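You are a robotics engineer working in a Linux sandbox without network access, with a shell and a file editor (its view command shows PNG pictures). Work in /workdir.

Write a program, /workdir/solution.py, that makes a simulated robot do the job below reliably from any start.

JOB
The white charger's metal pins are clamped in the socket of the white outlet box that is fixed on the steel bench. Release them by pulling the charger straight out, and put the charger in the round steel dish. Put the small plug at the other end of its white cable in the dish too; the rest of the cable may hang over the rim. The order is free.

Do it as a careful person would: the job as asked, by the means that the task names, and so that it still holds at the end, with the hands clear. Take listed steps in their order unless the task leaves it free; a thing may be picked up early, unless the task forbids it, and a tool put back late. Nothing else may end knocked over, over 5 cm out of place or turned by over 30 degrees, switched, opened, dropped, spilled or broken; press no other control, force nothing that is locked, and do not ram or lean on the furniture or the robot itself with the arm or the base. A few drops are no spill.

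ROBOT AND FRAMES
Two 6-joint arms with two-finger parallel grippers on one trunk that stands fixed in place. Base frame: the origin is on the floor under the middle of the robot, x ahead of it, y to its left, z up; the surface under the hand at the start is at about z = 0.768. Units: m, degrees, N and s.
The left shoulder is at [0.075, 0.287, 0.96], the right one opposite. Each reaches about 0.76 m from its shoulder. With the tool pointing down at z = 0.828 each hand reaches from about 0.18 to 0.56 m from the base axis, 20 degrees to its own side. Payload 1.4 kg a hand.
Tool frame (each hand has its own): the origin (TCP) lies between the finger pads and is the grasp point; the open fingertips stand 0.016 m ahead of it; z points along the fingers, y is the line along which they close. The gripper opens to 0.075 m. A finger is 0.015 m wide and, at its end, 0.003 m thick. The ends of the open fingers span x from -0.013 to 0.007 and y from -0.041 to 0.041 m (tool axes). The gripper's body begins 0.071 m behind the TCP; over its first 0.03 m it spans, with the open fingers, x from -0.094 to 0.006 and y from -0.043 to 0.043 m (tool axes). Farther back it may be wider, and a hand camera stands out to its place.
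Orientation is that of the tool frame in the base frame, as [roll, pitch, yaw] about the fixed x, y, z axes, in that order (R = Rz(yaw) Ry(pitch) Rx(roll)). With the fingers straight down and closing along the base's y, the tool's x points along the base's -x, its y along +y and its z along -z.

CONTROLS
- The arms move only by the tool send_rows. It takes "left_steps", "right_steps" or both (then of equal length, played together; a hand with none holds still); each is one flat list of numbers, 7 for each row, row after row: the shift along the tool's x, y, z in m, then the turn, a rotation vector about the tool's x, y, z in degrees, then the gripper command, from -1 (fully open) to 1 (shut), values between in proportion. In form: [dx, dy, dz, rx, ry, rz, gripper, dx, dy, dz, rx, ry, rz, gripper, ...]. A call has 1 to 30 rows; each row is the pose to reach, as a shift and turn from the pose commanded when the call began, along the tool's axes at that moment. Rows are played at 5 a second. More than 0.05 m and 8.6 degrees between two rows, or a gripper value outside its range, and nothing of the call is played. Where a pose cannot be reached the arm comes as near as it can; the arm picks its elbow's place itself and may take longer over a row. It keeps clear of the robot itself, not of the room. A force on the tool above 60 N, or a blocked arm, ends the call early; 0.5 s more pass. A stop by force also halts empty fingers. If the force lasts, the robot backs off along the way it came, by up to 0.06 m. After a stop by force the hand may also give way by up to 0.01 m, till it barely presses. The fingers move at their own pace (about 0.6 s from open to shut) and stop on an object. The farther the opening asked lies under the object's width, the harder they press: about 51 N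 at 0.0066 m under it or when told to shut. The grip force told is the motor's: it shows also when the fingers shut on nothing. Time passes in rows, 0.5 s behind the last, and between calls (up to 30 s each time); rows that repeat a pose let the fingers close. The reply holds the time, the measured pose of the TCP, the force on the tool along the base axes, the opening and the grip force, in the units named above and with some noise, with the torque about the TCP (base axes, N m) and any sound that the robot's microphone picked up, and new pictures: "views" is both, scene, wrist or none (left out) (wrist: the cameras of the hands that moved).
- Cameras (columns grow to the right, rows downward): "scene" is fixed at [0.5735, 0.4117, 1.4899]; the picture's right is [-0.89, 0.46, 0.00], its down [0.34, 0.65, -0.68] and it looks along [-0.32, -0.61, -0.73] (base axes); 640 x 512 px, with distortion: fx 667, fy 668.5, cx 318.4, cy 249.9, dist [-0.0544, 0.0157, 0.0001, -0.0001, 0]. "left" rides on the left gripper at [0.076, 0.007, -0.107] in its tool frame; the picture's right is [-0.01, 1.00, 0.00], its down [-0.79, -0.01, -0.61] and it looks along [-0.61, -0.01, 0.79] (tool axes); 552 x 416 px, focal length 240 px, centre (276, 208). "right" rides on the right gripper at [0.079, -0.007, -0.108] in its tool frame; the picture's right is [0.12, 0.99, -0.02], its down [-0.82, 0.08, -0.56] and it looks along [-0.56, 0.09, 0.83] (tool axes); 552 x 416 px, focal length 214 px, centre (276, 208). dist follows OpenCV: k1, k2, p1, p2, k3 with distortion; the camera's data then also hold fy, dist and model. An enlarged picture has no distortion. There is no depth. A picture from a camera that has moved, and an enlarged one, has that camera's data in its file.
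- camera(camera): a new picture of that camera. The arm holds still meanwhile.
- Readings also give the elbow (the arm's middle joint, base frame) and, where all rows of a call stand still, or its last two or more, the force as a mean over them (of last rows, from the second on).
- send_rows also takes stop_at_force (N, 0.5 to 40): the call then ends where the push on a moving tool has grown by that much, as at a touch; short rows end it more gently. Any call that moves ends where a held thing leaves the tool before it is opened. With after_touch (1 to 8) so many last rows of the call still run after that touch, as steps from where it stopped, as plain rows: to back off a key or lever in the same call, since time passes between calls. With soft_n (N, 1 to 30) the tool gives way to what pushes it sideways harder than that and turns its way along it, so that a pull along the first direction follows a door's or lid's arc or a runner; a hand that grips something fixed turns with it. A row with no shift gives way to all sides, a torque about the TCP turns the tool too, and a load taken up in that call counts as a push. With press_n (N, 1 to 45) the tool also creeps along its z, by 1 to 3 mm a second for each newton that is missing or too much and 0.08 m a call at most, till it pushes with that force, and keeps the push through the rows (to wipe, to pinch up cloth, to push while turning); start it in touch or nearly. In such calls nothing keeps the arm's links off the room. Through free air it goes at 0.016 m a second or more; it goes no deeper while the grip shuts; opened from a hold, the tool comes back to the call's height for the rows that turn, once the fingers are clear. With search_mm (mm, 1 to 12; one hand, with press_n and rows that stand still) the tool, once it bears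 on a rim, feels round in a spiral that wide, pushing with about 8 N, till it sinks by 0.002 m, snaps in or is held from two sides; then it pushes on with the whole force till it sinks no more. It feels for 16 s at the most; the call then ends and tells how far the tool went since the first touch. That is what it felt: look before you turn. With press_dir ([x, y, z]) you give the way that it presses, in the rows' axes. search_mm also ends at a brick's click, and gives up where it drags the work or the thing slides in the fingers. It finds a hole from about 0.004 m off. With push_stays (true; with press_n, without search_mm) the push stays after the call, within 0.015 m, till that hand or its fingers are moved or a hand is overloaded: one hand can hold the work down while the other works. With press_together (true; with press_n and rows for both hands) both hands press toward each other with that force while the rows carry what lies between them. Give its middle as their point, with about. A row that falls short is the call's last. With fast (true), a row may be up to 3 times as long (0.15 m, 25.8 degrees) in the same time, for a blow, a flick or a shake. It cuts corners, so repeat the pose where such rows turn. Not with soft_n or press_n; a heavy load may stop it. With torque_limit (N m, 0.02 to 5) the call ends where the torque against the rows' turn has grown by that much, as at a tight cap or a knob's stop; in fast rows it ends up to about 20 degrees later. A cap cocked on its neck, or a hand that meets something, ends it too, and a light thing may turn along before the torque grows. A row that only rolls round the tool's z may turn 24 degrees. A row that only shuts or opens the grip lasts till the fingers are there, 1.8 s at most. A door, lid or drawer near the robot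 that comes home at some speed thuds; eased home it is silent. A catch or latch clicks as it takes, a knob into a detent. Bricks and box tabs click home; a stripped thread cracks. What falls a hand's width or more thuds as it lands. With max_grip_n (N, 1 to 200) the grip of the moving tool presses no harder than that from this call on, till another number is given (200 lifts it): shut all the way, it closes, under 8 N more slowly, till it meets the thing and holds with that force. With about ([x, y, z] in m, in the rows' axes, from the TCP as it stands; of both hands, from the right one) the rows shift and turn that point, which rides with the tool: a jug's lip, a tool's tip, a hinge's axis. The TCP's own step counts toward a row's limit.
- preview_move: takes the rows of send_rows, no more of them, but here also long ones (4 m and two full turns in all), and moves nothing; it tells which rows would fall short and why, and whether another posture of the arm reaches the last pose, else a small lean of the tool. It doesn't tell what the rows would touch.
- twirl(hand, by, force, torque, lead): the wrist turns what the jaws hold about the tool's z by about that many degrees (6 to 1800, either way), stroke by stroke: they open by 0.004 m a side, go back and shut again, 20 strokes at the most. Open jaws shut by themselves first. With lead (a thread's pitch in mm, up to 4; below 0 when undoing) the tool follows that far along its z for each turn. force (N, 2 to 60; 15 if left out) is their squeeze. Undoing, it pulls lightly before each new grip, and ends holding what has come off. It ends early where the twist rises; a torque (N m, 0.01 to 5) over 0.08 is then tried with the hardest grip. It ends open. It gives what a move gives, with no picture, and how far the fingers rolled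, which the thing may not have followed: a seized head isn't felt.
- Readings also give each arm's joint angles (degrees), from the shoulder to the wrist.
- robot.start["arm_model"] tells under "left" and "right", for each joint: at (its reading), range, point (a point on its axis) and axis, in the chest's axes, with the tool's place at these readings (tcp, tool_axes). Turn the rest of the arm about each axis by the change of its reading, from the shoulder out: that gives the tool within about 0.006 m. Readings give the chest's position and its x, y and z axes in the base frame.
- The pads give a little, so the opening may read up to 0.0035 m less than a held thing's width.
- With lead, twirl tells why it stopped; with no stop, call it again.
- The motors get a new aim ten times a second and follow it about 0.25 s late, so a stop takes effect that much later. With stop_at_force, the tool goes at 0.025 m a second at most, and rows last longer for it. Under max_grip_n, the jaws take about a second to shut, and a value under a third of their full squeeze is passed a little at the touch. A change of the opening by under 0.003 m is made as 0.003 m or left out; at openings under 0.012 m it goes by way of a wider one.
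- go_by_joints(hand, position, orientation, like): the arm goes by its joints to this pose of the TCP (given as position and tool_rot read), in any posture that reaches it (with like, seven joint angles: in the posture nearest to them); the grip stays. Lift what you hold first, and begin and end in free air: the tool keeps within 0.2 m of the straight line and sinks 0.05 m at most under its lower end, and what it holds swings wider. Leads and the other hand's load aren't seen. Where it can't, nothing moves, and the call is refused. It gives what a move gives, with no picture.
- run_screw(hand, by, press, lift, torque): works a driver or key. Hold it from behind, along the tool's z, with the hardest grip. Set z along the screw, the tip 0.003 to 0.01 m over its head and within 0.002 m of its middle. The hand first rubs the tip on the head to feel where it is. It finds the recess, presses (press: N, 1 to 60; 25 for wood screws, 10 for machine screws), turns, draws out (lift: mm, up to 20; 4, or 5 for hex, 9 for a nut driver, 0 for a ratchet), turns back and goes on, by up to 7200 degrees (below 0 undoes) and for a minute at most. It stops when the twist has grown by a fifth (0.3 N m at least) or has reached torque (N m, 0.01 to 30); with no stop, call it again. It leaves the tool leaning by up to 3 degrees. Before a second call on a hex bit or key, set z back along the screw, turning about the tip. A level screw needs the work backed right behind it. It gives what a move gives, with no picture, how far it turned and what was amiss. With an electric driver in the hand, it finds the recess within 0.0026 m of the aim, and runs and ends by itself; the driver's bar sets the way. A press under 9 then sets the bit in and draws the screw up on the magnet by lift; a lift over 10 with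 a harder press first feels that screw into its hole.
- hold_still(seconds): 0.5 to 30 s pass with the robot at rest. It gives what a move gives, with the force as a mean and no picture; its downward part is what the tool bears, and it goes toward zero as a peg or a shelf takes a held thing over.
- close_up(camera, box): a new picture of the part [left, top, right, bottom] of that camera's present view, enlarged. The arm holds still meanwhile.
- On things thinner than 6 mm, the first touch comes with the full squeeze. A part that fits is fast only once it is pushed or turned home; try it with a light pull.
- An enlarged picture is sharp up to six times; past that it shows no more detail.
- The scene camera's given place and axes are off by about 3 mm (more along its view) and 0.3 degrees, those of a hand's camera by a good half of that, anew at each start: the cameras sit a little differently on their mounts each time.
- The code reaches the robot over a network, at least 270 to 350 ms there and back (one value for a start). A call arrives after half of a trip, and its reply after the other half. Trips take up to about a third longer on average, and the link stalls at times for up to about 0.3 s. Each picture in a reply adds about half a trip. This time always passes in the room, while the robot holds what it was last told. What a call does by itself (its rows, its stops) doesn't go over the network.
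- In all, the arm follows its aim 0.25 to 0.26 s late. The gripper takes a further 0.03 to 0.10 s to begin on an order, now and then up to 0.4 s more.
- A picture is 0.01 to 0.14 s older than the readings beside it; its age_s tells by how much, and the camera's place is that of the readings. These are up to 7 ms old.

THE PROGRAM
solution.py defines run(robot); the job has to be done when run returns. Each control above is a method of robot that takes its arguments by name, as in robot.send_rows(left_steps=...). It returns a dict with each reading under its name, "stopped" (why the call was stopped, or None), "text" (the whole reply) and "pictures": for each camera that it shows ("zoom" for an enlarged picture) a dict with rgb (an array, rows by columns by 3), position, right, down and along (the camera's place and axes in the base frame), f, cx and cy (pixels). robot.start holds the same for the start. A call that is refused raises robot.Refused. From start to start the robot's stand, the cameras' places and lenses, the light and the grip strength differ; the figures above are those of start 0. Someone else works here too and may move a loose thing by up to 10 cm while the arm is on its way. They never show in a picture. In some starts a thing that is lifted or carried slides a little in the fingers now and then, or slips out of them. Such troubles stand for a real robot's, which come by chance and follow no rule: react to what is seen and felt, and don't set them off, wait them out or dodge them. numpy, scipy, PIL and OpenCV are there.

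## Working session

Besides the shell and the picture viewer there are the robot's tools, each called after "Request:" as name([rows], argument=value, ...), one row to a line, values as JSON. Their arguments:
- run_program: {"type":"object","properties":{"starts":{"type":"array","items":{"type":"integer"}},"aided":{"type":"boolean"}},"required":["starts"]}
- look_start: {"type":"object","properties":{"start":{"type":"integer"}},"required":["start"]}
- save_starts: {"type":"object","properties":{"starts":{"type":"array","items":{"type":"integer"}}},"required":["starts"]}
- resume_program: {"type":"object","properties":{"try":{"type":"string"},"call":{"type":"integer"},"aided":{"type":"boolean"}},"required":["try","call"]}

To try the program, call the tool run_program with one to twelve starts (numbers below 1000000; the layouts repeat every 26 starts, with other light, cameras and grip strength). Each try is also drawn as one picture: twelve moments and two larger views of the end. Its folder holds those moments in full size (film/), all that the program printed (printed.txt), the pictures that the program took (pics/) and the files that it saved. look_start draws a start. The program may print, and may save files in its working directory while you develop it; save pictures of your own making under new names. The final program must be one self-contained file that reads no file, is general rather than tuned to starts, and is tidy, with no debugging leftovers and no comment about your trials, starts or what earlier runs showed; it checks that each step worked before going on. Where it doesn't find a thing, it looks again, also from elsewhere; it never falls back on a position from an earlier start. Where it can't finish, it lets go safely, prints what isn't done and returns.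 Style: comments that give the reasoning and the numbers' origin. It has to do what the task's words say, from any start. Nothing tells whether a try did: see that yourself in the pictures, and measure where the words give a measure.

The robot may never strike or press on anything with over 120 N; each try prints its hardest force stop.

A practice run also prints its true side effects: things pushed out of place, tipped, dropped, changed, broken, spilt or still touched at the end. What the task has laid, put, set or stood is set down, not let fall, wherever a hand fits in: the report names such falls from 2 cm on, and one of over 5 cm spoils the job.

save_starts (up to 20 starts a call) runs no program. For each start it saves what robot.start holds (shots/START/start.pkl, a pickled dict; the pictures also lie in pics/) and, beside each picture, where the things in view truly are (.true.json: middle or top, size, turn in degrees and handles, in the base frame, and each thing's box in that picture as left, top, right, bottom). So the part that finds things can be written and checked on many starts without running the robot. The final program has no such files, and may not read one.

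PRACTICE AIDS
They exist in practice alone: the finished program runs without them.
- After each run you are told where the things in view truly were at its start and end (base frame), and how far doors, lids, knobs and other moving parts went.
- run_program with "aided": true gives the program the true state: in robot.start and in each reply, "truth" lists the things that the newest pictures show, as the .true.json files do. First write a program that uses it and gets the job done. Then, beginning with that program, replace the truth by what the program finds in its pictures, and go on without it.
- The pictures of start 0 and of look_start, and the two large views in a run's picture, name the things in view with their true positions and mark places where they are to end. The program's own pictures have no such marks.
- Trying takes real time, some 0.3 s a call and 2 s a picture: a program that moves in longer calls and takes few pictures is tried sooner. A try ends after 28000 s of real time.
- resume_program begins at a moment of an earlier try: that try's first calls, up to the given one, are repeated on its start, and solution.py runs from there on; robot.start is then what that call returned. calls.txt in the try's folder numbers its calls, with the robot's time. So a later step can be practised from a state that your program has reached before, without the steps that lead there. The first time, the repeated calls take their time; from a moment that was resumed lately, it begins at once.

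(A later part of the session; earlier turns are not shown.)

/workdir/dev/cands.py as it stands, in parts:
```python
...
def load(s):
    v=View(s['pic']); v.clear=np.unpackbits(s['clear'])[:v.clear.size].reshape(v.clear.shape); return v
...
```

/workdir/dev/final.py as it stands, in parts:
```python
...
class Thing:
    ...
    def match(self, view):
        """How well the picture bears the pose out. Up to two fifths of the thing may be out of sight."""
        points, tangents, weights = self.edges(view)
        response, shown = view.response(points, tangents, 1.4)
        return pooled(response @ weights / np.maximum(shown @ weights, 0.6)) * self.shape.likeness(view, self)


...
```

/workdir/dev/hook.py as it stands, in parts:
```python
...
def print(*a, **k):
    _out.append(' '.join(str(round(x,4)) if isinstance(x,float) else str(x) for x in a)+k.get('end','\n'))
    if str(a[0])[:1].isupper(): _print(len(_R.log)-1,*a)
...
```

View /workdir/dev/m0.png

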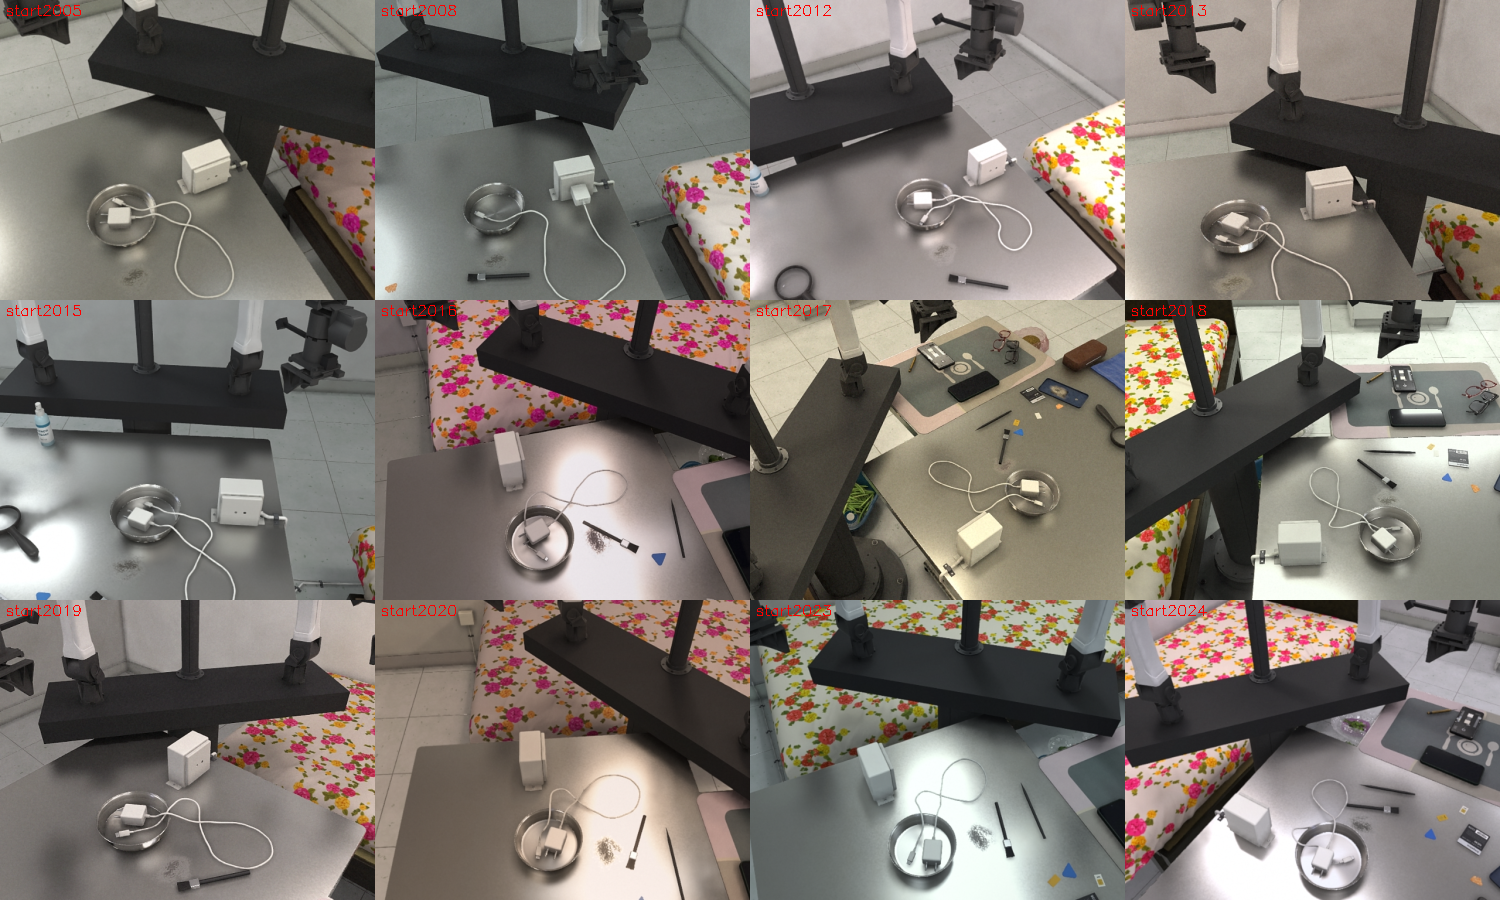

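Request:
run_program(starts=[2008,2002,2003,2004,2006,2007,2009,2010,2011,2014,2021,2022], aided=true)

```text
start 2008: the program ran to its end; ended at 209 s after 104 calls; force stops 0; side effects: none; picture: runs/024_start2008/film.png
truly, at the start (base frame, m): white charger middle [0.451, 0.439, 0.828], turned 128.0 degrees; steel parts dish middle [0.559, 0.263, 0.798], turned 128.0 degrees; charging plug middle [0.623, 0.433, 0.779], turned -178.0 degrees; spray button middle [0.563, -0.169, 0.9], slid to -0.0 (shut 0.0, open 0.005); screen cleaner bottle middle [0.563, -0.169, 0.831], turned 139.0 degrees
truly, at the end (base frame, m): white charger middle [0.543, 0.252, 0.804], turned 179.0 degrees; steel parts dish middle [0.559, 0.263, 0.798], turned 128.0 degrees; charging plug middle [0.577, 0.235, 0.796], turned 168.0 degrees; white charging lead middle [0.593, 0.4, 0.794]; spray button middle [0.563, -0.169, 0.9], slid to -0.0 (shut 0.0, open 0.005); screen cleaner bottle middle [0.563, -0.169, 0.831], turned 139.0 degrees
truly, parts that move: spray button slides from 0 (shut) to 5 (open) mm: -0 at the start, -0 to -0 on the way, -0 at the end
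cpu 61
104 END charger r 19 dz 6 tilt 88; ng plug r 33 dz -2 tilt 93;

start 2002: the program ran to its end; ended at 188 s after 94 calls; force stops 0; side effects: none; picture: runs/024_start2002/film.png
truly, at the start (base frame, m): white charger middle [0.353, 0.009, 0.82], turned 133.0 degrees; steel parts dish middle [0.476, -0.156, 0.788], turned 133.0 degrees; charging plug middle [0.511, 0.012, 0.771], turned -126.0 degrees; white charging lead middle [0.462, 0.132, 0.774]; small dust brush middle [0.638, -0.027, 0.772], turned -44.0 degrees
truly, at the end (base frame, m): white charger middle [0.483, -0.155, 0.796], turned -171.0 degrees; steel parts dish middle [0.476, -0.157, 0.788], turned 133.0 degrees; charging plug middle [0.46, -0.188, 0.788], turned -160.0 degrees; spray button middle [0.567, -0.507, 0.892], slid to -0.0 (shut 0.0, open 0.005); screen cleaner bottle middle [0.567, -0.507, 0.823], turned 117.0 degrees
truly, parts that move: spray button slides from 0 (shut) to 5 (open) mm: -0 at the start, -0 to -0 on the way, -0 at the end
cpu 47
94 END charger r 7 dz 8 tilt 85; ng plug r 35 dz 0 tilt 81;

start 2003: the program ran to its end; ended at 183 s after 95 calls; force stops 0; side effects: none; picture: runs/024_start2003/film.png
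truly, at the start (base frame, m): white charger middle [0.369, 0.01, 0.811], turned 136.0 degrees; steel parts dish middle [0.5, -0.15, 0.781], turned 136.0 degrees; charging plug middle [0.568, -0.019, 0.762], turned -77.0 degrees; white charging lead middle [0.493, 0.079, 0.765]; small dust brush middle [0.639, -0.054, 0.763], turned -48.0 degrees
truly, at the end (base frame, m): white charger middle [0.519, -0.156, 0.787], turned -159.0 degrees; steel parts dish middle [0.5, -0.154, 0.781], turned 138.0 degrees; charging plug middle [0.494, -0.196, 0.78], turned -160.0 degrees; screen cleaner bottle middle [0.561, -0.594, 0.814], turned 169.0 degrees
truly, parts that move: spray button slides from 0 (shut) to 5 (open) mm: -0 at the start, -0 to -0 on the way, -0 at the end
cpu 44
95 END charger r 19 dz 6 tilt 90; ng plug r 42 dz -1 tilt 83;

start 2004: the program ran to its end; ended at 185 s after 92 calls; force stops 0; side effects: none; picture: runs/024_start2004/film.png
truly, at the start (base frame, m): white charger middle [0.33, -0.009, 0.811], turned 136.0 degrees; steel parts dish middle [0.462, -0.167, 0.778], turned 136.0 degrees; charging plug middle [0.502, -0.005, 0.762], turned -88.0 degrees; white charging lead middle [0.438, 0.063, 0.765]
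truly, at the end (base frame, m): white charger middle [0.475, -0.175, 0.786], turned -169.0 degrees; steel parts dish middle [0.462, -0.167, 0.778], turned 137.0 degrees; charging plug middle [0.449, -0.201, 0.777], turned -159.0 degrees; spray button middle [0.531, -0.536, 0.882], slid to -0.0 (shut 0.0, open 0.005); screen cleaner bottle middle [0.531, -0.536, 0.814], turned 155.0 degrees
truly, parts that move: spray button slides from 0 (shut) to 5 (open) mm: -0 at the start, -0 to -0 on the way, -0 at the end
cpu 41
92 END charger r 15 dz 8 tilt 87; ng plug r 36 dz -1 tilt 86;

start 2006: the program ran to its end; ended at 171 s after 87 calls; force stops 0; side effects: none; picture: runs/024_start2006/film.png
truly, at the start (base frame, m): white charger middle [0.325, -0.009, 0.814], turned 140.0 degrees; steel parts dish middle [0.466, -0.16, 0.782], turned 140.0 degrees; charging plug middle [0.535, 0.001, 0.766], turned -116.0 degrees; white charging lead middle [0.447, 0.082, 0.768]
truly, at the end (base frame, m): white charger middle [0.465, -0.169, 0.79], turned 169.0 degrees; steel parts dish middle [0.466, -0.16, 0.782], turned 140.0 degrees; charging plug middle [0.505, -0.177, 0.78], turned -159.0 degrees
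truly, parts that move: spray button slides from 0 (shut) to 5 (open) mm: -0 at the start, -0 to -0 on the way, -0 at the end
cpu 40
87 END charger r 9 dz 8 tilt 87; ng plug r 43 dz -2 tilt 90;

start 2007: the program ran to its end; ended at 321 s after 128 calls; force stops 0; side effects: none; picture: runs/024_start2007/film.png
truly, at the start (base frame, m): white charger middle [0.351, 0.035, 0.813], turned 141.0 degrees; steel parts dish middle [0.495, -0.112, 0.782], turned 141.0 degrees; charging plug middle [0.51, 0.016, 0.765], turned 176.0 degrees; white charging lead middle [0.436, 0.158, 0.767]; small dust brush middle [0.647, 0.068, 0.765], turned 9.0 degrees
truly, at the end (base frame, m): white charger middle [0.51, -0.119, 0.789], turned -170.0 degrees; steel parts dish middle [0.495, -0.112, 0.782], turned 141.0 degrees; charging plug middle [0.473, -0.129, 0.78], turned 168.0 degrees; spray button middle [0.617, -0.565, 0.885], slid to -0.0 (shut 0.0, open 0.005)
truly, parts that move: spray button slides from 0 (shut) to 5 (open) mm: -0 at the start, -0 to -0 on the way, -0 at the end
cpu 144
128 END charger r 17 dz 7 tilt 87; ng plug r 28 dz -2 tilt 80;

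start 2009: the program ran to its end; ended at 178 s after 91 calls; force stops 0; side effects: none; picture: runs/024_start2009/film.png
truly, at the start (base frame, m): white charger middle [0.32, -0.051, 0.818], turned 133.0 degrees; steel parts dish middle [0.443, -0.217, 0.786], turned 133.0 degrees; charging plug middle [0.497, -0.018, 0.769], turned -110.0 degrees; white charging lead middle [0.418, 0.049, 0.771]; small dust brush middle [0.592, -0.15, 0.77], turned -26.0 degrees
truly, at the end (base frame, m): white charger middle [0.461, -0.224, 0.792], turned -170.0 degrees; steel parts dish middle [0.443, -0.217, 0.786], turned 133.0 degrees; charging plug middle [0.427, -0.245, 0.786], turned -174.0 degrees; spray button middle [0.506, -0.582, 0.889], slid to -0.0 (shut 0.0, open 0.005); screen cleaner bottle middle [0.506, -0.582, 0.821], turned 120.0 degrees
truly, parts that move: spray button slides from 0 (shut) to 5 (open) mm: -0 at the start, -0 to -0 on the way, -0 at the end
cpu 43
91 END charger r 19 dz 6 tilt 90; ng plug r 32 dz 0 tilt 82;

start 2010: the program ran to its end; ended at 212 s after 99 calls; force stops 0; side effects: none; picture: runs/024_start2010/film.png
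truly, at the start (base frame, m): white charger middle [0.339, -0.028, 0.816], turned 136.0 degrees; steel parts dish middle [0.471, -0.187, 0.786], turned 136.0 degrees; charging plug middle [0.519, -0.078, 0.767], turned -140.0 degrees; white charging lead middle [0.48, 0.053, 0.77]
truly, at the end (base frame, m): white charger middle [0.48, -0.194, 0.793], turned -140.0 degrees; steel parts dish middle [0.472, -0.188, 0.786], turned 137.0 degrees; charging plug middle [0.461, -0.228, 0.785], turned -174.0 degrees; screen cleaner bottle middle [0.563, -0.657, 0.819], turned 99.0 degrees
truly, parts that move: spray button slides from 0 (shut) to 5 (open) mm: -0 at the start, -0 to -0 on the way, -0 at the end
cpu 59
99 END charger r 10 dz 7 tilt 85; ng plug r 41 dz -1 tilt 98;

start 2011: the program ran to its end; ended at 173 s after 88 calls; force stops 0; side effects: none; picture: runs/024_start2011/film.png
truly, at the start (base frame, m): white charger middle [0.351, 0.031, 0.814], turned 138.0 degrees; steel parts dish middle [0.486, -0.125, 0.782], turned 138.0 degrees; charging plug middle [0.494, -0.004, 0.765], turned -91.0 degrees; white charging lead middle [0.435, 0.126, 0.768]; small dust brush middle [0.63, -0.026, 0.766], turned -98.0 degrees
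truly, at the end (base frame, m): white charger middle [0.467, -0.139, 0.789], turned -172.0 degrees; steel parts dish middle [0.486, -0.125, 0.782], turned 138.0 degrees; charging plug middle [0.52, -0.111, 0.781], turned -101.0 degrees; spray button middle [0.604, -0.561, 0.886], slid to -0.0 (shut 0.0, open 0.005); screen cleaner bottle middle [0.604, -0.561, 0.817], turned 111.0 degrees
truly, parts that move: spray button slides from 0 (shut) to 5 (open) mm: -0 at the start, -0 to -0 on the way, -0 at the end; phone volume rocker turns from 0 (shut) to 3 (open) degrees: -0 at the start, -0 to -0 on the way, -0 at the end
cpu 43
88 END charger r 24 dz 7 tilt 89; ng plug r 37 dz -1 tilt 90;

start 2014: the program ran to its end; ended at 194 s after 95 calls; force stops 0; side effects: none; picture: runs/024_start2014/film.png
truly, at the start (base frame, m): white charger middle [0.35, -0.023, 0.818], turned 135.0 degrees; steel parts dish middle [0.477, -0.186, 0.788], turned 135.0 degrees; charging plug middle [0.476, -0.075, 0.769], turned -111.0 degrees; white charging lead middle [0.451, 0.085, 0.772]; small dust brush middle [0.669, -0.1, 0.77], turned -74.0 degrees
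truly, at the end (base frame, m): white charger middle [0.478, -0.18, 0.797], turned -180.0 degrees; steel parts dish middle [0.477, -0.186, 0.788], turned 135.0 degrees; charging plug middle [0.47, -0.221, 0.784], turned -136.0 degrees; screen cleaner bottle middle [0.567, -0.67, 0.821], turned 151.0 degrees
truly, parts that move: spray button slides from 0 (shut) to 5 (open) mm: -0 at the start, -0 to -0 on the way, -0 at the end
cpu 45
95 END charger r 6 dz 9 tilt 77; ng plug r 36 dz -4 tilt 87;

start 2021: the program ran to its end; ended at 184 s after 90 calls; force stops 0; side effects: none; picture: runs/024_start2021/film.png
truly, at the start (base frame, m): white charger middle [0.313, -0.011, 0.813], turned 134.0 degrees; steel parts dish middle [0.44, -0.174, 0.783], turned 134.0 degrees; charging plug middle [0.488, -0.017, 0.764], turned -132.0 degrees; white charging lead middle [0.43, 0.082, 0.767]
truly, at the end (base frame, m): white charger middle [0.451, -0.182, 0.79], turned -179.0 degrees; steel parts dish middle [0.44, -0.174, 0.783], turned 134.0 degrees; charging plug middle [0.418, -0.201, 0.783], turned -174.0 degrees; screen cleaner bottle middle [0.549, -0.535, 0.816], turned -172.0 degrees
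truly, parts that move: spray button slides from 0 (shut) to 5 (open) mm: -0 at the start, -0 to -0 on the way, -0 at the end
cpu 43
90 END charger r 14 dz 7 tilt 87; ng plug r 35 dz 0 tilt 80;

start 2022: the program ran to its end; ended at 178 s after 93 calls; force stops 0; side effects: none; picture: runs/024_start2022/film.png
truly, at the start (base frame, m): white charger middle [0.343, -0.009, 0.812], turned 139.0 degrees; steel parts dish middle [0.481, -0.162, 0.782], turned 139.0 degrees; charging plug middle [0.493, -0.029, 0.763], turned -133.0 degrees; white charging lead middle [0.43, 0.092, 0.765]; small dust brush middle [0.628, -0.026, 0.764], turned -7.0 degrees
truly, at the end (base frame, m): white charger middle [0.498, -0.169, 0.788], turned -169.0 degrees; steel parts dish middle [0.481, -0.162, 0.782], turned 139.0 degrees; charging plug middle [0.466, -0.192, 0.781], turned -164.0 degrees; screen cleaner bottle middle [0.586, -0.563, 0.815], turned 82.0 degrees
truly, parts that move: spray button slides from 0 (shut) to 5 (open) mm: -0 at the start, -0 to -0 on the way, -0 at the end
cpu 39
93 END charger r 18 dz 6 tilt 88; ng plug r 34 dz -1 tilt 84;
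```

```bash
cd /workdir && cp dev/final.py dev/sol_024.py; cat > dev/marg.py <<'E'
import sys,glob,re
for d in sorted(glob.glob(f'runs/{sys.argv[1]}*')):
    o=[]
    for l in open(d+'/trace.txt'):
        m=re.match(r'(\d+)-(\d+) search (\w)\w+(?: box)? (\S+) (\w)\w+ (\S+)',l)
        if m:
            n=int(m[2])-int(m[1])+1; o.append((m[3].upper() if m[5]=='s' else m[3])+('-' if m[6]=='None' else '%02d'%round(float(m[6])*100))+(f'x{n}' if n>2 else ''))
        elif ' sight ' in l: o.append('o%02d'%round(float(l.split()[3])*100))
        elif 'touch_down' in l: o.append('t%.0f'%float(l.split()[3]))
        elif 'pull tugs' in l: o.append('tug'+l.split()[3])
    print(d[14:],*o)
E
python3 dev/marg.py 024; grep "search dish" runs/024_start2007/trace.txt | cut -c1-100
```

```text
2002 O55 D49 P53 o58 p43 p37 t-4 d43 t-0 D47 P41 o51 o56 o63 tug5 d- D32 t-3 D46 P- p42 C33
2003 O58 D53 P49 o57 p43 p39 t8 d34 d45 t15 D51 P45 o50 o56 o53 tug5 d39 t-0 D49 P47 C50
2004 O60 D53 P47 o40 p47 p49 t7 d45 t5 D47 P46 o63 o49 tug6 d62 t-3 D48 P- p44 C39
2006 O61 D53 P55 o51 p50 p49 t3 d54 t6 D48 P51 o49 o57 o52 tug6 d54 t-1 D45 P49 C49
2007 O47 D60 P30x30 P32 o47 p41 p38 t4 d53 t8 D60 P- o45 p55 o52 o46 tug7 d61 t-4 D59 P26 C56
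2008 O57x15 D49 P49 o58 p51 p47 t10 d44 t10 D47 P55 o63 o54 tug6 d55 t0 D43 P57 C56
2009 O53 D50 P60 o48 p47 p44 t-2 d46 t1 D46 P38 o46 o52 o44 tug7 d55 t-1 D45 P49 C61
2010 O56 D55 P56 o52 p50 p30 t2 d45 t6 D51 P46 o48 o57 o54 tug6 d46 t0 D51 P- p-x4 p28x4 C35
2011 O53 D45 P40 o55 d43 p46 p48 t5 d37 t7 D42 P45 o42 o59 o52 tug7 d59 t-2 D38 P50 C49
2014 O52 D49 P44 o53 d57 p61 d55 p34 t-2 d44 t-0 D44 P45 o60 o58 tug7 d67 t5 D43 P- p38 C47
2021 O53 D60 P48 o49 p47 p55 t2 d66 t4 D53 P43 o65 o62 tug8 d- D33x3 t4 D50 P31 C57
2022 O60 D56 P52 o50 p56 p53 t0 d61 t2 D53 P65 o57 o61 tug7 d63 t-2 D49 P52 C64
5-6 search dish 0.6 scene 0.6 err [  2.5   0.1 -10.9] yaw 0 tilt 0
62-62 search dish 0.02 left 0.53 err [ -0.6  -5.9 -11.1] yaw 0 tilt 0
78-78 search dish 0.6 scene 0.6 err [  2.8  -0.3 -11.1] yaw 0 tilt 0
109-109 search dish 0.02 right 0.61 err [  6.1  -5.7 -11.1] yaw 0 tilt 0
125-125 search dish 0.6 scene 0.59 err [  2.9  -0.  -11.1] yaw 0 tilt 0
```

Request:
run_program(starts=[2025,2026,2027,2034,2038,2041,2060,2064,2067,2086,2090,2093], aided=true)

```text
start 2025: the program ran to its end; ended at 175 s after 92 calls; force stops 0; side effects: none; picture: runs/025_start2025/film.png
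truly, at the start (base frame, m): white charger middle [0.37, 0.031, 0.816], turned 142.0 degrees; steel parts dish middle [0.517, -0.115, 0.786], turned 142.0 degrees; charging plug middle [0.522, -0.002, 0.768], turned -120.0 degrees; white charging lead middle [0.467, 0.155, 0.771]
truly, at the end (base frame, m): white charger middle [0.526, -0.113, 0.793], turned -158.0 degrees; steel parts dish middle [0.517, -0.115, 0.786], turned 142.0 degrees; charging plug middle [0.502, -0.148, 0.787], turned -149.0 degrees
truly, parts that move: spray button slides from 0 (shut) to 5 (open) mm: -0 at the start, -0 to -0 on the way, -0 at the end
cpu 40
92 END charger r 9 dz 7 tilt 88; ng plug r 36 dz 1 tilt 70;

start 2026: the program ran to its end; ended at 188 s after 98 calls; force stops 0; side effects: none; picture: runs/025_start2026/film.png
truly, at the start (base frame, m): white charger middle [0.345, 0.03, 0.816], turned 140.0 degrees; steel parts dish middle [0.488, -0.119, 0.783], turned 140.0 degrees; charging plug middle [0.509, 0.049, 0.767], turned -147.0 degrees; white charging lead middle [0.449, 0.154, 0.77]; small dust brush middle [0.588, 0.012, 0.768], turned -104.0 degrees; black pry stick middle [0.684, 0.051, 0.767], turned 128.0 degrees
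truly, at the end (base frame, m): white charger middle [0.498, -0.124, 0.792], turned -171.0 degrees; steel parts dish middle [0.488, -0.119, 0.783], turned 140.0 degrees; charging plug middle [0.475, -0.148, 0.783], turned -172.0 degrees
truly, parts that move: spray button slides from 0 (shut) to 5 (open) mm: -0 at the start, -0 to -0 on the way, -0 at the end
cpu 42
98 END charger r 11 dz 9 tilt 84; ng plug r 32 dz 0 tilt 85;

start 2027: the program ran to its end; ended at 195 s after 98 calls; force stops 0; side effects: none; picture: runs/025_start2027/film.png
truly, at the start (base frame, m): white charger middle [0.333, 0.036, 0.82], turned 140.0 degrees; steel parts dish middle [0.474, -0.114, 0.788], turned 140.0 degrees; charging plug middle [0.482, -0.014, 0.772], turned -127.0 degrees; white charging lead middle [0.421, 0.148, 0.774]; small dust brush middle [0.63, -0.004, 0.772], turned -14.0 degrees; black pry stick middle [0.652, 0.045, 0.772], turned 169.0 degrees
truly, at the end (base frame, m): white charger middle [0.457, -0.125, 0.796], turned -170.0 degrees; steel parts dish middle [0.475, -0.115, 0.788], turned 140.0 degrees; charging plug middle [0.502, -0.119, 0.788], turned -159.0 degrees; spray button middle [0.601, -0.504, 0.892], slid to -0.0 (shut 0.0, open 0.005); screen cleaner bottle middle [0.601, -0.504, 0.823], turned 141.0 degrees
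truly, parts that move: spray button slides from 0 (shut) to 5 (open) mm: -0 at the start, -0 to -0 on the way, -0 at the end; phone volume rocker turns from 0 (shut) to 3 (open) degrees: -0 at the start, -0 to -0 on the way, -0 at the end
cpu 42
98 END charger r 21 dz 8 tilt 84; ng plug r 27 dz 0 tilt 71;

start 2034: the program ran to its end; ended at 183 s after 98 calls; force stops 0; side effects: none; picture: runs/025_start2034/film.png
truly, at the start (base frame, m): white charger middle [0.451, 0.439, 0.828], turned 128.0 degrees; steel parts dish middle [0.559, 0.263, 0.798], turned 128.0 degrees; charging plug middle [0.623, 0.433, 0.779], turned -178.0 degrees; spray button middle [0.563, -0.169, 0.9], slid to -0.0 (shut 0.0, open 0.005); screen cleaner bottle middle [0.563, -0.169, 0.831], turned 139.0 degrees; white charging lead middle [0.597, 0.53, 0.782]
truly, at the end (base frame, m): white charger middle [0.546, 0.25, 0.804], turned -172.0 degrees; steel parts dish middle [0.558, 0.263, 0.798], turned 128.0 degrees; charging plug middle [0.58, 0.237, 0.796], turned 168.0 degrees; white charging lead middle [0.583, 0.399, 0.794]; screen cleaner bottle middle [0.563, -0.169, 0.831], turned 139.0 degrees
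truly, parts that move: spray button slides from 0 (shut) to 5 (open) mm: -0 at the start, -0 to -0 on the way, -0 at the end
cpu 61
98 END charger r 18 dz 6 tilt 88; ng plug r 34 dz -2 tilt 90;

start 2038: the program ran to its end; ended at 167 s after 92 calls; force stops 0; side effects: none; picture: runs/025_start2038/film.png
truly, at the start (base frame, m): white charger middle [0.476, 0.419, 0.822], turned 97.0 degrees; steel parts dish middle [0.476, 0.212, 0.793], turned 97.0 degrees; charging plug middle [0.541, 0.293, 0.774], turned -112.0 degrees; spray button middle [0.238, -0.173, 0.894], slid to -0.0 (shut 0.0, open 0.005); screen cleaner bottle middle [0.238, -0.173, 0.825], turned 48.0 degrees; magnifying glass middle [0.591, -0.109, 0.78], turned -153.0 degrees; microfibre cloth middle [0.65, -0.482, 0.773], its own corners [[0.833, -0.631, 0.774], [0.799, -0.309, 0.775], [0.477, -0.338, 0.773], [0.512, -0.659, 0.776]], 100% lying open; blue phone back cover middle [0.716, -0.175, 0.774], turned 136.0 degrees; white charging lead middle [0.592, 0.444, 0.776]; broken orange pick middle [0.653, -0.001, 0.771], turned 63.0 degrees; new phone battery middle [0.736, -0.052, 0.772], turned 105.0 degrees
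truly, at the end (base frame, m): white charger middle [0.457, 0.214, 0.799], turned 148.0 degrees; steel parts dish middle [0.475, 0.21, 0.793], turned 96.0 degrees; charging plug middle [0.516, 0.197, 0.791], turned -144.0 degrees; spray button middle [0.238, -0.173, 0.894], slid to -0.0 (shut 0.0, open 0.005); screen cleaner bottle middle [0.238, -0.173, 0.825], turned 48.0 degrees; white charging lead middle [0.558, 0.343, 0.786]
truly, parts that move: spray button slides from 0 (shut) to 5 (open) mm: -0 at the start, -0 to -0 on the way, -0 at the end
cpu 42
92 END charger r 18 dz 6 tilt 89; ng plug r 43 dz -2 tilt 77;

start 2041: the program ran to its end; ended at 181 s after 94 calls; force stops 0; side effects: none; picture: runs/025_start2041/film.png
truly, at the start (base frame, m): white charger middle [0.549, 0.3, 0.828], turned 92.0 degrees; steel parts dish middle [0.531, 0.094, 0.797], turned 92.0 degrees; charging plug middle [0.647, 0.162, 0.779], turned 175.0 degrees; spray button middle [0.272, -0.233, 0.899], slid to -0.0 (shut 0.0, open 0.005); screen cleaner bottle middle [0.272, -0.233, 0.831], turned 85.0 degrees; magnifying glass middle [0.596, -0.188, 0.785], turned -127.0 degrees
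truly, at the end (base frame, m): white charger middle [0.545, 0.077, 0.804], turned 151.0 degrees; steel parts dish middle [0.531, 0.094, 0.797], turned 92.0 degrees; charging plug middle [0.502, 0.093, 0.798], turned 145.0 degrees; spray button middle [0.272, -0.233, 0.899], slid to -0.0 (shut 0.0, open 0.005); screen cleaner bottle middle [0.272, -0.233, 0.831], turned 85.0 degrees
truly, parts that move: spray button slides from 0 (shut) to 5 (open) mm: -0 at the start, -0 to -0 on the way, -0 at the end
cpu 51
94 END charger r 22 dz 7 tilt 87; ng plug r 29 dz 1 tilt 68;

start 2060: the program ran to its end; ended at 185 s after 95 calls; force stops 0; side effects: none; picture: runs/025_start2060/film.png
truly, at the start (base frame, m): white charger middle [0.451, 0.439, 0.828], turned 128.0 degrees; steel parts dish middle [0.559, 0.263, 0.798], turned 128.0 degrees; charging plug middle [0.623, 0.433, 0.779], turned -178.0 degrees; spray button middle [0.563, -0.169, 0.9], slid to -0.0 (shut 0.0, open 0.005); screen cleaner bottle middle [0.563, -0.169, 0.831], turned 139.0 degrees
truly, at the end (base frame, m): white charger middle [0.577, 0.256, 0.805], turned -178.0 degrees; steel parts dish middle [0.559, 0.263, 0.798], turned 128.0 degrees; charging plug middle [0.531, 0.245, 0.797], turned 166.0 degrees; white charging lead middle [0.581, 0.401, 0.792]; spray button middle [0.563, -0.169, 0.9], slid to -0.0 (shut 0.0, open 0.005); screen cleaner bottle middle [0.563, -0.169, 0.831], turned 139.0 degrees
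truly, parts that move: spray button slides from 0 (shut) to 5 (open) mm: -0 at the start, -0 to -0 on the way, -0 at the end
cpu 43
95 END charger r 19 dz 7 tilt 86; ng plug r 33 dz -1 tilt 81;

start 2064: the program ran to its end; ended at 187 s after 96 calls; force stops 0; side effects: none; picture: runs/025_start2064/film.png
truly, at the start (base frame, m): white charger middle [0.476, 0.419, 0.822], turned 97.0 degrees; steel parts dish middle [0.476, 0.212, 0.793], turned 97.0 degrees; charging plug middle [0.54, 0.296, 0.774], turned -110.0 degrees; spray button middle [0.238, -0.173, 0.894], slid to -0.0 (shut 0.0, open 0.005); screen cleaner bottle middle [0.238, -0.173, 0.825], turned 48.0 degrees; magnifying glass middle [0.591, -0.109, 0.78], turned -153.0 degrees; microfibre cloth middle [0.65, -0.482, 0.773], its own corners [[0.833, -0.631, 0.774], [0.799, -0.309, 0.775], [0.477, -0.338, 0.773], [0.512, -0.659, 0.776]], 100% lying open; blue phone back cover middle [0.716, -0.175, 0.774], turned 136.0 degrees; broken orange pick middle [0.653, -0.001, 0.771], turned 63.0 degrees; new phone battery middle [0.736, -0.052, 0.772], turned 105.0 degrees
truly, at the end (base frame, m): white charger middle [0.464, 0.234, 0.803], turned 97.0 degrees; steel parts dish middle [0.476, 0.212, 0.793], turned 97.0 degrees; charging plug middle [0.463, 0.187, 0.789], turned -157.0 degrees; spray button middle [0.238, -0.173, 0.894], slid to -0.0 (shut 0.0, open 0.005); screen cleaner bottle middle [0.238, -0.173, 0.825], turned 48.0 degrees; white charging lead middle [0.565, 0.324, 0.787]
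truly, parts that move: spray button slides from 0 (shut) to 5 (open) mm: -0 at the start, -0 to -0 on the way, -0 at the end
cpu 52
96 END charger r 25 dz 10 tilt 81; ng plug r 28 dz -4 tilt 93;

start 2067: the program ran to its end; ended at 198 s after 104 calls; force stops 0; side effects: none; picture: runs/025_start2067/film.png
truly, at the start (base frame, m): white charger middle [0.549, 0.3, 0.828], turned 92.0 degrees; steel parts dish middle [0.531, 0.094, 0.797], turned 92.0 degrees; charging plug middle [0.647, 0.162, 0.779], turned 175.0 degrees; spray button middle [0.272, -0.233, 0.899], slid to -0.0 (shut 0.0, open 0.005); screen cleaner bottle middle [0.272, -0.233, 0.831], turned 85.0 degrees; magnifying glass middle [0.596, -0.188, 0.785], turned -127.0 degrees; blue phone back cover middle [0.744, -0.316, 0.779], turned 117.0 degrees; broken orange pick middle [0.738, -0.183, 0.776], turned 2.0 degrees; microfibre cloth middle [0.645, -0.612, 0.778], its own corners [[0.815, -0.776, 0.779], [0.808, -0.453, 0.78], [0.485, -0.454, 0.779], [0.492, -0.777, 0.781]], 100% lying open; new phone battery middle [0.774, -0.156, 0.777], turned 63.0 degrees; blue opening pick middle [0.741, -0.071, 0.776], turned 91.0 degrees; white charging lead middle [0.696, 0.303, 0.781]
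truly, at the end (base frame, m): white charger middle [0.551, 0.084, 0.803], turned 172.0 degrees; steel parts dish middle [0.531, 0.094, 0.797], turned 92.0 degrees; charging plug middle [0.5, 0.092, 0.798], turned 143.0 degrees; spray button middle [0.272, -0.233, 0.899], slid to -0.0 (shut 0.0, open 0.005); screen cleaner bottle middle [0.272, -0.233, 0.831], turned 85.0 degrees
truly, parts that move: spray button slides from 0 (shut) to 5 (open) mm: -0 at the start, -0 to -0 on the way, -0 at the end
cpu 61
104 END charger r 22 dz 6 tilt 90; ng plug r 31 dz 1 tilt 72;

start 2086: the program ran to its end; ended at 200 s after 104 calls; force stops 0; side effects: none; picture: runs/025_start2086/film.png
truly, at the start (base frame, m): white charger middle [0.451, 0.439, 0.828], turned 128.0 degrees; steel parts dish middle [0.559, 0.263, 0.798], turned 128.0 degrees; charging plug middle [0.623, 0.433, 0.779], turned -178.0 degrees; spray button middle [0.563, -0.169, 0.9], slid to -0.0 (shut 0.0, open 0.005); screen cleaner bottle middle [0.563, -0.169, 0.831], turned 139.0 degrees; white charging lead middle [0.597, 0.53, 0.782]
truly, at the end (base frame, m): white charger middle [0.545, 0.252, 0.804], turned 178.0 degrees; steel parts dish middle [0.559, 0.263, 0.798], turned 128.0 degrees; charging plug middle [0.579, 0.239, 0.795], turned 176.0 degrees; white charging lead middle [0.582, 0.397, 0.794]; spray button middle [0.563, -0.169, 0.9], slid to -0.0 (shut 0.0, open 0.005); screen cleaner bottle middle [0.563, -0.169, 0.831], turned 139.0 degrees
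truly, parts that move: spray button slides from 0 (shut) to 5 (open) mm: -0 at the start, -0 to -0 on the way, -0 at the end
cpu 60
104 END charger r 18 dz 6 tilt 89; ng plug r 31 dz -3 tilt 90;

start 2090: the program ran to its end; ended at 202 s after 106 calls; force stops 0; side effects: none; picture: runs/025_start2090/film.png
truly, at the start (base frame, m): white charger middle [0.476, 0.419, 0.822], turned 97.0 degrees; steel parts dish middle [0.476, 0.212, 0.793], turned 97.0 degrees; charging plug middle [0.541, 0.293, 0.774], turned -112.0 degrees; spray button middle [0.238, -0.173, 0.894], slid to -0.0 (shut 0.0, open 0.005); screen cleaner bottle middle [0.238, -0.173, 0.825], turned 48.0 degrees; magnifying glass middle [0.591, -0.109, 0.78], turned -153.0 degrees; microfibre cloth middle [0.65, -0.482, 0.773], its own corners [[0.833, -0.631, 0.774], [0.799, -0.309, 0.775], [0.477, -0.338, 0.773], [0.512, -0.659, 0.776]], 100% lying open; blue phone back cover middle [0.716, -0.175, 0.774], turned 136.0 degrees; white charging lead middle [0.592, 0.444, 0.776]; broken orange pick middle [0.653, -0.001, 0.771], turned 63.0 degrees
truly, at the end (base frame, m): white charger middle [0.455, 0.215, 0.8], turned 158.0 degrees; steel parts dish middle [0.475, 0.212, 0.793], turned 96.0 degrees; charging plug middle [0.518, 0.205, 0.791], turned -140.0 degrees; spray button middle [0.238, -0.173, 0.894], slid to -0.0 (shut 0.0, open 0.005); screen cleaner bottle middle [0.238, -0.173, 0.825], turned 48.0 degrees; white charging lead middle [0.552, 0.349, 0.786]
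truly, parts that move: spray button slides from 0 (shut) to 5 (open) mm: -0 at the start, -0 to -0 on the way, -0 at the end
cpu 64
106 END charger r 20 dz 7 tilt 86; ng plug r 44 dz -2 tilt 78;

start 2093: the program ran to its end; ended at 262 s after 127 calls; force stops 0; side effects: none; picture: runs/025_start2093/film.png
truly, at the start (base frame, m): white charger middle [0.549, 0.3, 0.828], turned 92.0 degrees; steel parts dish middle [0.531, 0.094, 0.797], turned 92.0 degrees; charging plug middle [0.647, 0.162, 0.779], turned 175.0 degrees; spray button middle [0.272, -0.233, 0.899], slid to -0.0 (shut 0.0, open 0.005); screen cleaner bottle middle [0.272, -0.233, 0.831], turned 85.0 degrees; magnifying glass middle [0.596, -0.188, 0.785], turned -127.0 degrees; blue phone back cover middle [0.744, -0.316, 0.779], turned 117.0 degrees; broken orange pick middle [0.738, -0.183, 0.776], turned 2.0 degrees; microfibre cloth middle [0.645, -0.612, 0.778], its own corners [[0.815, -0.776, 0.779], [0.808, -0.453, 0.78], [0.485, -0.454, 0.779], [0.492, -0.777, 0.781]], 100% lying open; new phone battery middle [0.774, -0.156, 0.777], turned 63.0 degrees; blue opening pick middle [0.741, -0.071, 0.776], turned 91.0 degrees
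truly, at the end (base frame, m): white charger middle [0.547, 0.081, 0.803], turned 163.0 degrees; steel parts dish middle [0.531, 0.094, 0.797], turned 92.0 degrees; charging plug middle [0.5, 0.095, 0.798], turned 144.0 degrees; spray button middle [0.272, -0.233, 0.899], slid to -0.0 (shut 0.0, open 0.005); screen cleaner bottle middle [0.272, -0.233, 0.831], turned 85.0 degrees; white charging lead middle [0.626, 0.212, 0.791]
truly, parts that move: spray button slides from 0 (shut) to 5 (open) mm: -0 at the start, -0 to -0 on the way, -0 at the end
38 With the plug: the fingers shut to 0.0000 m, so not on the body.
cpu 55
127 END charger r 21 dz 6 tilt 89; ng plug r 31 dz 1 tilt 67;
```

```bash
cd /workdir && python3 dev/marg.py 025; df -h . | tail -1
```

```text
2025 O60 D58 P49 o44 d53 p47 d51 p39 t-2 d59 t0 D54 P59 o50 o48 tug5 d- D43 t2 D51 P59 C68
2026 O61 D51 P57 o45 p45 p41 t2 d48 t6 D48 P49 o45 o59 o54 tug7 d- D39 t6 D48 P- p39 C54
2027 O59 D59 P49 o42 d52 p50 d49 p44 t6 d60 t4 D58 P- p42 o59 o48 tug5 d64 t-1 D53 P25 C37
2034 O46x16 D58 P52 o61 p53 p44 t6 d56 t7 D57 P52 o66 o54 tug5 d58 t0 D57 P51 C36
2038 O51x3 D55 P47 o45 d48 p53 d51 p48 t3 d39 t3 D50 P33 o56 o53 tug6 d59 t0 D45 P33 C32
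2041 O55x7 D52x4 P48 o46 p45 p40 t4 d65 t6 D53 P42 o40 o45 tug5 d63 t1 D50 P35 C63
2060 O48x3 D59 P62 o63 p50 p47 t4 d56 t6 D58 P38 o62 o56 tug7 d64 t0 D56 P43 C64
2064 O57x4 D55x3 P38 o42 d46 p47 d49 p43 t6 d35 t7 D50 P- p54 o56 o54 tug6 d- D44 t8 D40 P37 C51
2067 O55x12 D57x3 P44 o50 p55 p50 t5 d62 t8 D54 P- p42 o42 o50 tug5 d59 t2 D51 P27 C57
2086 O62x17 D56 P40 o59 p53 p47 t10 d47 t9 D48 P49 o60 o51 tug5 d57 t1 D48 P53 C55
2090 O55x17 D54x3 P49 o48 d52 p59 d47 p53 t8 d44 t7 D51 P52 o63 o58 tug6 d62 t4 D55 P52 C56
2093 O52x3 D56x3 P54 o48 p53 p45 t8 D56 P56 p53 p44 t2 d64 t4 D55 P35 o40 o47 tug7 d61 t3 D49 P30 C55
/dev/vda        252G  7.0G   75G   9% /
```

```bash
cd /workdir && grep "search plug\|touch_down\|choose left plug" runs/025_start2093/trace.txt | cut -c1-110 | head -14; grep -h "shut.* 0.01" runs/025_start20{41,67}/trace.txt runs/023_start2015/trace.txt; python3 - <<'E'
import pickle
L=pickle.load(open('runs/025_start2093/log.pkl','rb'))
for i in range(24,39):
    n,k,r=L[i]
    if n=='send_rows': print(i,len(k['left_steps'])//7,r['left_position'],r['left_contact_force'],r['left_grip_width'])
E
```

```text
12-12 search plug 0.6 scene 0.54 err [ 5.1 -1.6 -9.9] yaw -0 tilt 90
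14 choose left plug 21.1
16 choose left plug 17.3
17-17 search plug 0.02 left 0.53 err [ 5.8 -2.3 -9.9] yaw 0 tilt 90
18 choose left plug 17.3
20-20 search plug 0.02 left 0.45 err [ 6.7 -0.8 -9.9] yaw 1 tilt 90
27 touch_down 11 7.7 hd/roll/lean [105.4 -13.9 -16.2]
47-47 search plug 0.6 scene 0.56 err [ 4.7 -2.2 -9.9] yaw 0 tilt 90
48 choose left plug 19.1
48 choose left plug 19.1
49-49 search plug 0.02 left 0.53 err [ 6.3 -4.3 -9.9] yaw 0 tilt 90
50 choose left plug 20.7
52-52 search plug 0.02 left 0.44 err [ 7.3 -1.9 -9.9] yaw 0 tilt 90
55 touch_down 8 1.8 hd/roll/lean [107.9 -11.7 -15.3]
32 shut left 0.0109 hd/roll/lean [104.9 -12.1 -15.9]
37 shut left 0.0109 hd/roll/lean [105.6  -9.1 -16.3]
30 shut left 0.011 hd/roll/lean [105.3 -13.  -15.6]
24 2 [0.6584, 0.1501, 0.8244] [8.0, -1.2, -1.6] 0.0336
25 2 [0.6587, 0.1506, 0.8281] [1.8, -0.4, -1.6] 0.0336
26 2 [0.6595, 0.1508, 0.8321] [0.8, -0.7, -1.4] 0.0336
27 1 [0.6605, 0.1505, 0.8323] [7.3, -1.2, -0.4] 0.0336
28 1 [0.6616, 0.1502, 0.8306] [11.2, -2.5, -1.5] 0.0336
29 1 [0.6632, 0.1498, 0.8311] [4.7, -1.1, 0.1] 0.0336
30 1 [0.6621, 0.1495, 0.8255] [-6.6, 0.8, 0.1] 0.0336
31 1 [0.664, 0.1485, 0.8252] [9.6, -0.5, -0.7] 0.0336
32 1 [0.6649, 0.149, 0.8239] [0.1, 0.3, 1.6] 0.0336
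33 1 [0.6654, 0.1478, 0.8223] [4.1, -1.3, 1.8] 0.0336
34 1 [0.6659, 0.1491, 0.8214] [-3.8, 0.5, 2.2] 0.0336
35 1 [0.6659, 0.1489, 0.8209] [-3.0, -0.7, 3.5] 0.0336
36 1 [0.6659, 0.1483, 0.8203] [-3.9, 0.8, 6.1] 0.0336
37 1 [0.6659, 0.1483, 0.8204] [-2.8, 0.0, 5.9] 0.0336
38 4 [0.6658, 0.1473, 0.8174] [-6.0, 1.8, 3.2] 0.0
```

Request:
run_program(starts=[2042,2043,2044,2046,2049,2050,2070,2075], aided=true)

```text
start 2042: the program ran to its end; ended at 260 s after 114 calls; force stops 0; side effects: none; picture: runs/026_start2042/film.png
truly, at the start (base frame, m): white charger middle [0.41, -0.114, 0.827], turned -140.0 degrees; steel parts dish middle [0.581, 0.001, 0.796], turned -140.0 degrees; charging plug middle [0.442, 0.076, 0.779], turned -4.0 degrees; white charging lead middle [0.317, 0.007, 0.781]; black pry stick middle [0.41, 0.26, 0.778], turned -153.0 degrees; small dust brush middle [0.499, 0.13, 0.779], turned 86.0 degrees; blue opening pick middle [0.495, 0.246, 0.776], turned -122.0 degrees; green phone middle [0.427, 0.434, 0.782], turned 128.0 degrees
truly, at the end (base frame, m): white charger middle [0.58, -0.011, 0.809], turned -131.0 degrees; steel parts dish middle [0.582, 0.001, 0.796], turned -140.0 degrees; charging plug middle [0.606, 0.024, 0.793], turned -17.0 degrees; precision screwdriver middle [0.211, 0.556, 0.782], turned -8.0 degrees; rear frame middle [0.287, 0.595, 0.784], turned -143.0 degrees; green phone middle [0.427, 0.434, 0.782], turned 128.0 degrees; opened phone middle [0.287, 0.595, 0.781], turned -143.0 degrees; table mat middle [0.376, 0.544, 0.776], turned -140.0 degrees; black pry stick middle [0.41, 0.26, 0.778], turned -153.0 degrees; white sim card middle [0.547, 0.367, 0.776], turned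 -74.0 degrees; blue opening pick middle [0.495, 0.246, 0.776], turned -122.0 degrees; yellow sim card middle [0.577, 0.372, 0.776], turned -155.0 degrees; black glasses middle [0.562, 0.624, 0.796], turned -96.0 degrees; new phone battery middle [0.612, 0.352, 0.778], turned -104.0 degrees; black glasses left arm middle [0.566, 0.619, 0.784], turned to -0.0 degrees (shut 0.0, open 84.0); small dust brush middle [0.499, 0.13, 0.779], turned 86.0 degrees
truly, parts that move: black glasses left arm turns from 0 (shut) to 84 (open) degrees: -0 at the start, -0 to -0 on the way, -0 at the end; screwdriver swivel cap turns from 0 (shut) to 360 (open) degrees: -0 at the start, -0 to -0 on the way, -0 at the end
cpu 64
114 END charger r 12 dz 13 tilt 77; ng plug r 33 dz -3 tilt 90;

start 2043: the program ran to its end; ended at 247 s after 130 calls; force stops 0; side effects: none; picture: runs/026_start2043/film.png
truly, at the start (base frame, m): white charger middle [0.468, -0.038, 0.812], turned -130.0 degrees; steel parts dish middle [0.618, 0.104, 0.78], turned -130.0 degrees; charging plug middle [0.459, 0.163, 0.764], turned -62.0 degrees; white charging lead middle [0.35, 0.069, 0.766]; small dust brush middle [0.526, 0.266, 0.764], turned 88.0 degrees; black pry stick middle [0.481, 0.365, 0.763], turned -131.0 degrees; blue opening pick middle [0.561, 0.335, 0.761], turned -73.0 degrees; yellow sim card middle [0.551, 0.374, 0.761], turned 171.0 degrees; green phone middle [0.392, 0.505, 0.767], turned 138.0 degrees; white sim card middle [0.614, 0.42, 0.761], turned -154.0 degrees; screwdriver swivel cap middle [0.16, 0.534, 0.767], turned to -0.0 degrees (shut 0.0, open 360.0); table mat middle [0.324, 0.604, 0.761], turned -130.0 degrees; precision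 screwdriver middle [0.159, 0.589, 0.767], turned 1.0 degrees
truly, at the end (base frame, m): white charger middle [0.617, 0.086, 0.787], turned -92.0 degrees; steel parts dish middle [0.618, 0.105, 0.78], turned -130.0 degrees; charging plug middle [0.638, 0.126, 0.779], turned -97.0 degrees; screwdriver swivel cap middle [0.16, 0.534, 0.767], turned to -0.0 degrees (shut 0.0, open 360.0); green phone middle [0.392, 0.505, 0.767], turned 138.0 degrees; precision screwdriver middle [0.159, 0.589, 0.767], turned 1.0 degrees; table mat middle [0.324, 0.604, 0.761], turned -130.0 degrees; rear frame middle [0.227, 0.64, 0.769], turned -133.0 degrees; opened phone middle [0.227, 0.64, 0.766], turned -133.0 degrees; black pry stick middle [0.481, 0.365, 0.763], turned -131.0 degrees; yellow sim card middle [0.551, 0.374, 0.761], turned 171.0 degrees; small dust brush middle [0.526, 0.266, 0.764], turned 88.0 degrees; blue opening pick middle [0.561, 0.335, 0.761], turned -73.0 degrees; new phone battery middle [0.588, 0.512, 0.762], turned -134.0 degrees; black glasses middle [0.493, 0.714, 0.781], turned -86.0 degrees; white sim card middle [0.614, 0.42, 0.761], turned -154.0 degrees
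truly, parts that move: screwdriver swivel cap turns from 0 (shut) to 360 (open) degrees: -0 at the start, -0 to -0 on the way, -0 at the end; spray button slides from 0 (shut) to 5 (open) mm: -0 at the start, -0 to -0 on the way, -0 at the end
cpu 49
130 END charger r 19 dz 7 tilt 88; ng plug r 29 dz -1 tilt 82;

start 2044: the program ran to its end; ended at 261 s after 131 calls; force stops 0; side effects: none; picture: runs/026_start2044/film.png
truly, at the start (base frame, m): 
truly, at the end (base frame, m): 
cpu 54
131 END charger r 206 dz 30 tilt 90; ng plug r 200 dz -19 tilt 90;

start 2046: the program ran to its end; ended at 271 s after 136 calls; force stops 0; side effects: none; picture: runs/026_start2046/film.png
truly, at the start (base frame, m): white charger middle [0.412, -0.021, 0.824], turned -130.0 degrees; steel parts dish middle [0.561, 0.122, 0.792], turned -130.0 degrees; charging plug middle [0.438, 0.169, 0.775], turned -28.0 degrees; small dust brush middle [0.418, 0.249, 0.776], turned 25.0 degrees; white charging lead middle [0.313, 0.09, 0.778]; black pry stick middle [0.399, 0.334, 0.775], turned -131.0 degrees; blue opening pick middle [0.515, 0.339, 0.772], turned -57.0 degrees; yellow sim card middle [0.497, 0.428, 0.772], turned 166.0 degrees; green phone middle [0.333, 0.522, 0.779], turned 138.0 degrees; white sim card middle [0.496, 0.527, 0.772], turned -69.0 degrees; new phone battery middle [0.565, 0.478, 0.773], turned -173.0 degrees
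truly, at the end (base frame, m): white charger middle [0.569, 0.104, 0.798], turned -102.0 degrees; steel parts dish middle [0.562, 0.122, 0.792], turned -130.0 degrees; charging plug middle [0.578, 0.156, 0.791], turned -63.0 degrees; green phone middle [0.333, 0.522, 0.779], turned 138.0 degrees; black pry stick middle [0.399, 0.334, 0.775], turned -131.0 degrees; table mat middle [0.264, 0.62, 0.773], turned -130.0 degrees; yellow sim card middle [0.497, 0.428, 0.772], turned 166.0 degrees; small dust brush middle [0.418, 0.249, 0.776], turned 25.0 degrees; white sim card middle [0.496, 0.527, 0.772], turned -69.0 degrees; blue opening pick middle [0.515, 0.339, 0.772], turned -57.0 degrees; new phone battery middle [0.565, 0.478, 0.773], turned -173.0 degrees; white charging lead middle [0.417, 0.128, 0.788]
truly, parts that move: spray button slides from 0 (shut) to 5 (open) mm: -0 at the start, -0 to -0 on the way, -0 at the end
cpu 55
136 END charger r 19 dz 6 tilt 90; ng plug r 38 dz -1 tilt 91;

start 2049: the program ran to its end; ended at 243 s after 125 calls; force stops 0; side effects: none; picture: runs/026_start2049/film.png
truly, at the start (base frame, m): 
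truly, at the end (base frame, m): 
cpu 45

start 2050: the program ran to its end; ended at 460 s after 174 calls; force stops 0; side effects: none; picture: runs/026_start2050/film.png
truly, at the start (base frame, m): white charger middle [0.417, -0.132, 0.813], turned -141.0 degrees; steel parts dish middle [0.591, -0.022, 0.781], turned -141.0 degrees; charging plug middle [0.43, -0.051, 0.765], turned 1.0 degrees; white charging lead middle [0.367, -0.025, 0.767]; black pry stick middle [0.457, 0.199, 0.764], turned -124.0 degrees; small dust brush middle [0.496, 0.134, 0.765], turned 61.0 degrees
truly, at the end (base frame, m): white charger middle [0.592, -0.048, 0.79], turned -136.0 degrees; steel parts dish middle [0.591, -0.022, 0.781], turned -141.0 degrees; charging plug middle [0.614, 0.007, 0.777], turned -9.0 degrees; precision screwdriver middle [0.234, 0.542, 0.767], turned -10.0 degrees; rear frame middle [0.311, 0.579, 0.77], turned -144.0 degrees; opened phone middle [0.311, 0.579, 0.767], turned -144.0 degrees; table mat middle [0.399, 0.526, 0.762], turned -141.0 degrees; green phone middle [0.447, 0.416, 0.768], turned 127.0 degrees; black pry stick middle [0.457, 0.199, 0.764], turned -124.0 degrees; white sim card middle [0.584, 0.352, 0.762], turned -151.0 degrees; yellow sim card middle [0.584, 0.287, 0.762], turned 175.0 degrees; small dust brush middle [0.496, 0.134, 0.765], turned 61.0 degrees
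truly, parts that move: screwdriver swivel cap turns from 0 (shut) to 360 (open) degrees: 0 at the start, 0 to 0 on the way, 0 at the end; spray button slides from 0 (shut) to 5 (open) mm: -0 at the start, -0 to -0 on the way, -0 at the end
cpu 260
174 END charger r 26 dz 9 tilt 85; ng plug r 37 dz -4 tilt 90;

start 2070: the program ran to its end; ended at 244 s after 130 calls; force stops 0; side effects: none; picture: runs/026_start2070/film.png
truly, at the start (base frame, m): 
truly, at the end (base frame, m): 
cpu 48
130 END charger r 206 dz 30 tilt 90; ng plug r 200 dz -19 tilt 90;

start 2075: the program ran to its end; ended at 231 s after 124 calls; force stops 0; side effects: none; picture: runs/026_start2075/film.png
truly, at the start (base frame, m): 
truly, at the end (base frame, m): 
cpu 49
```

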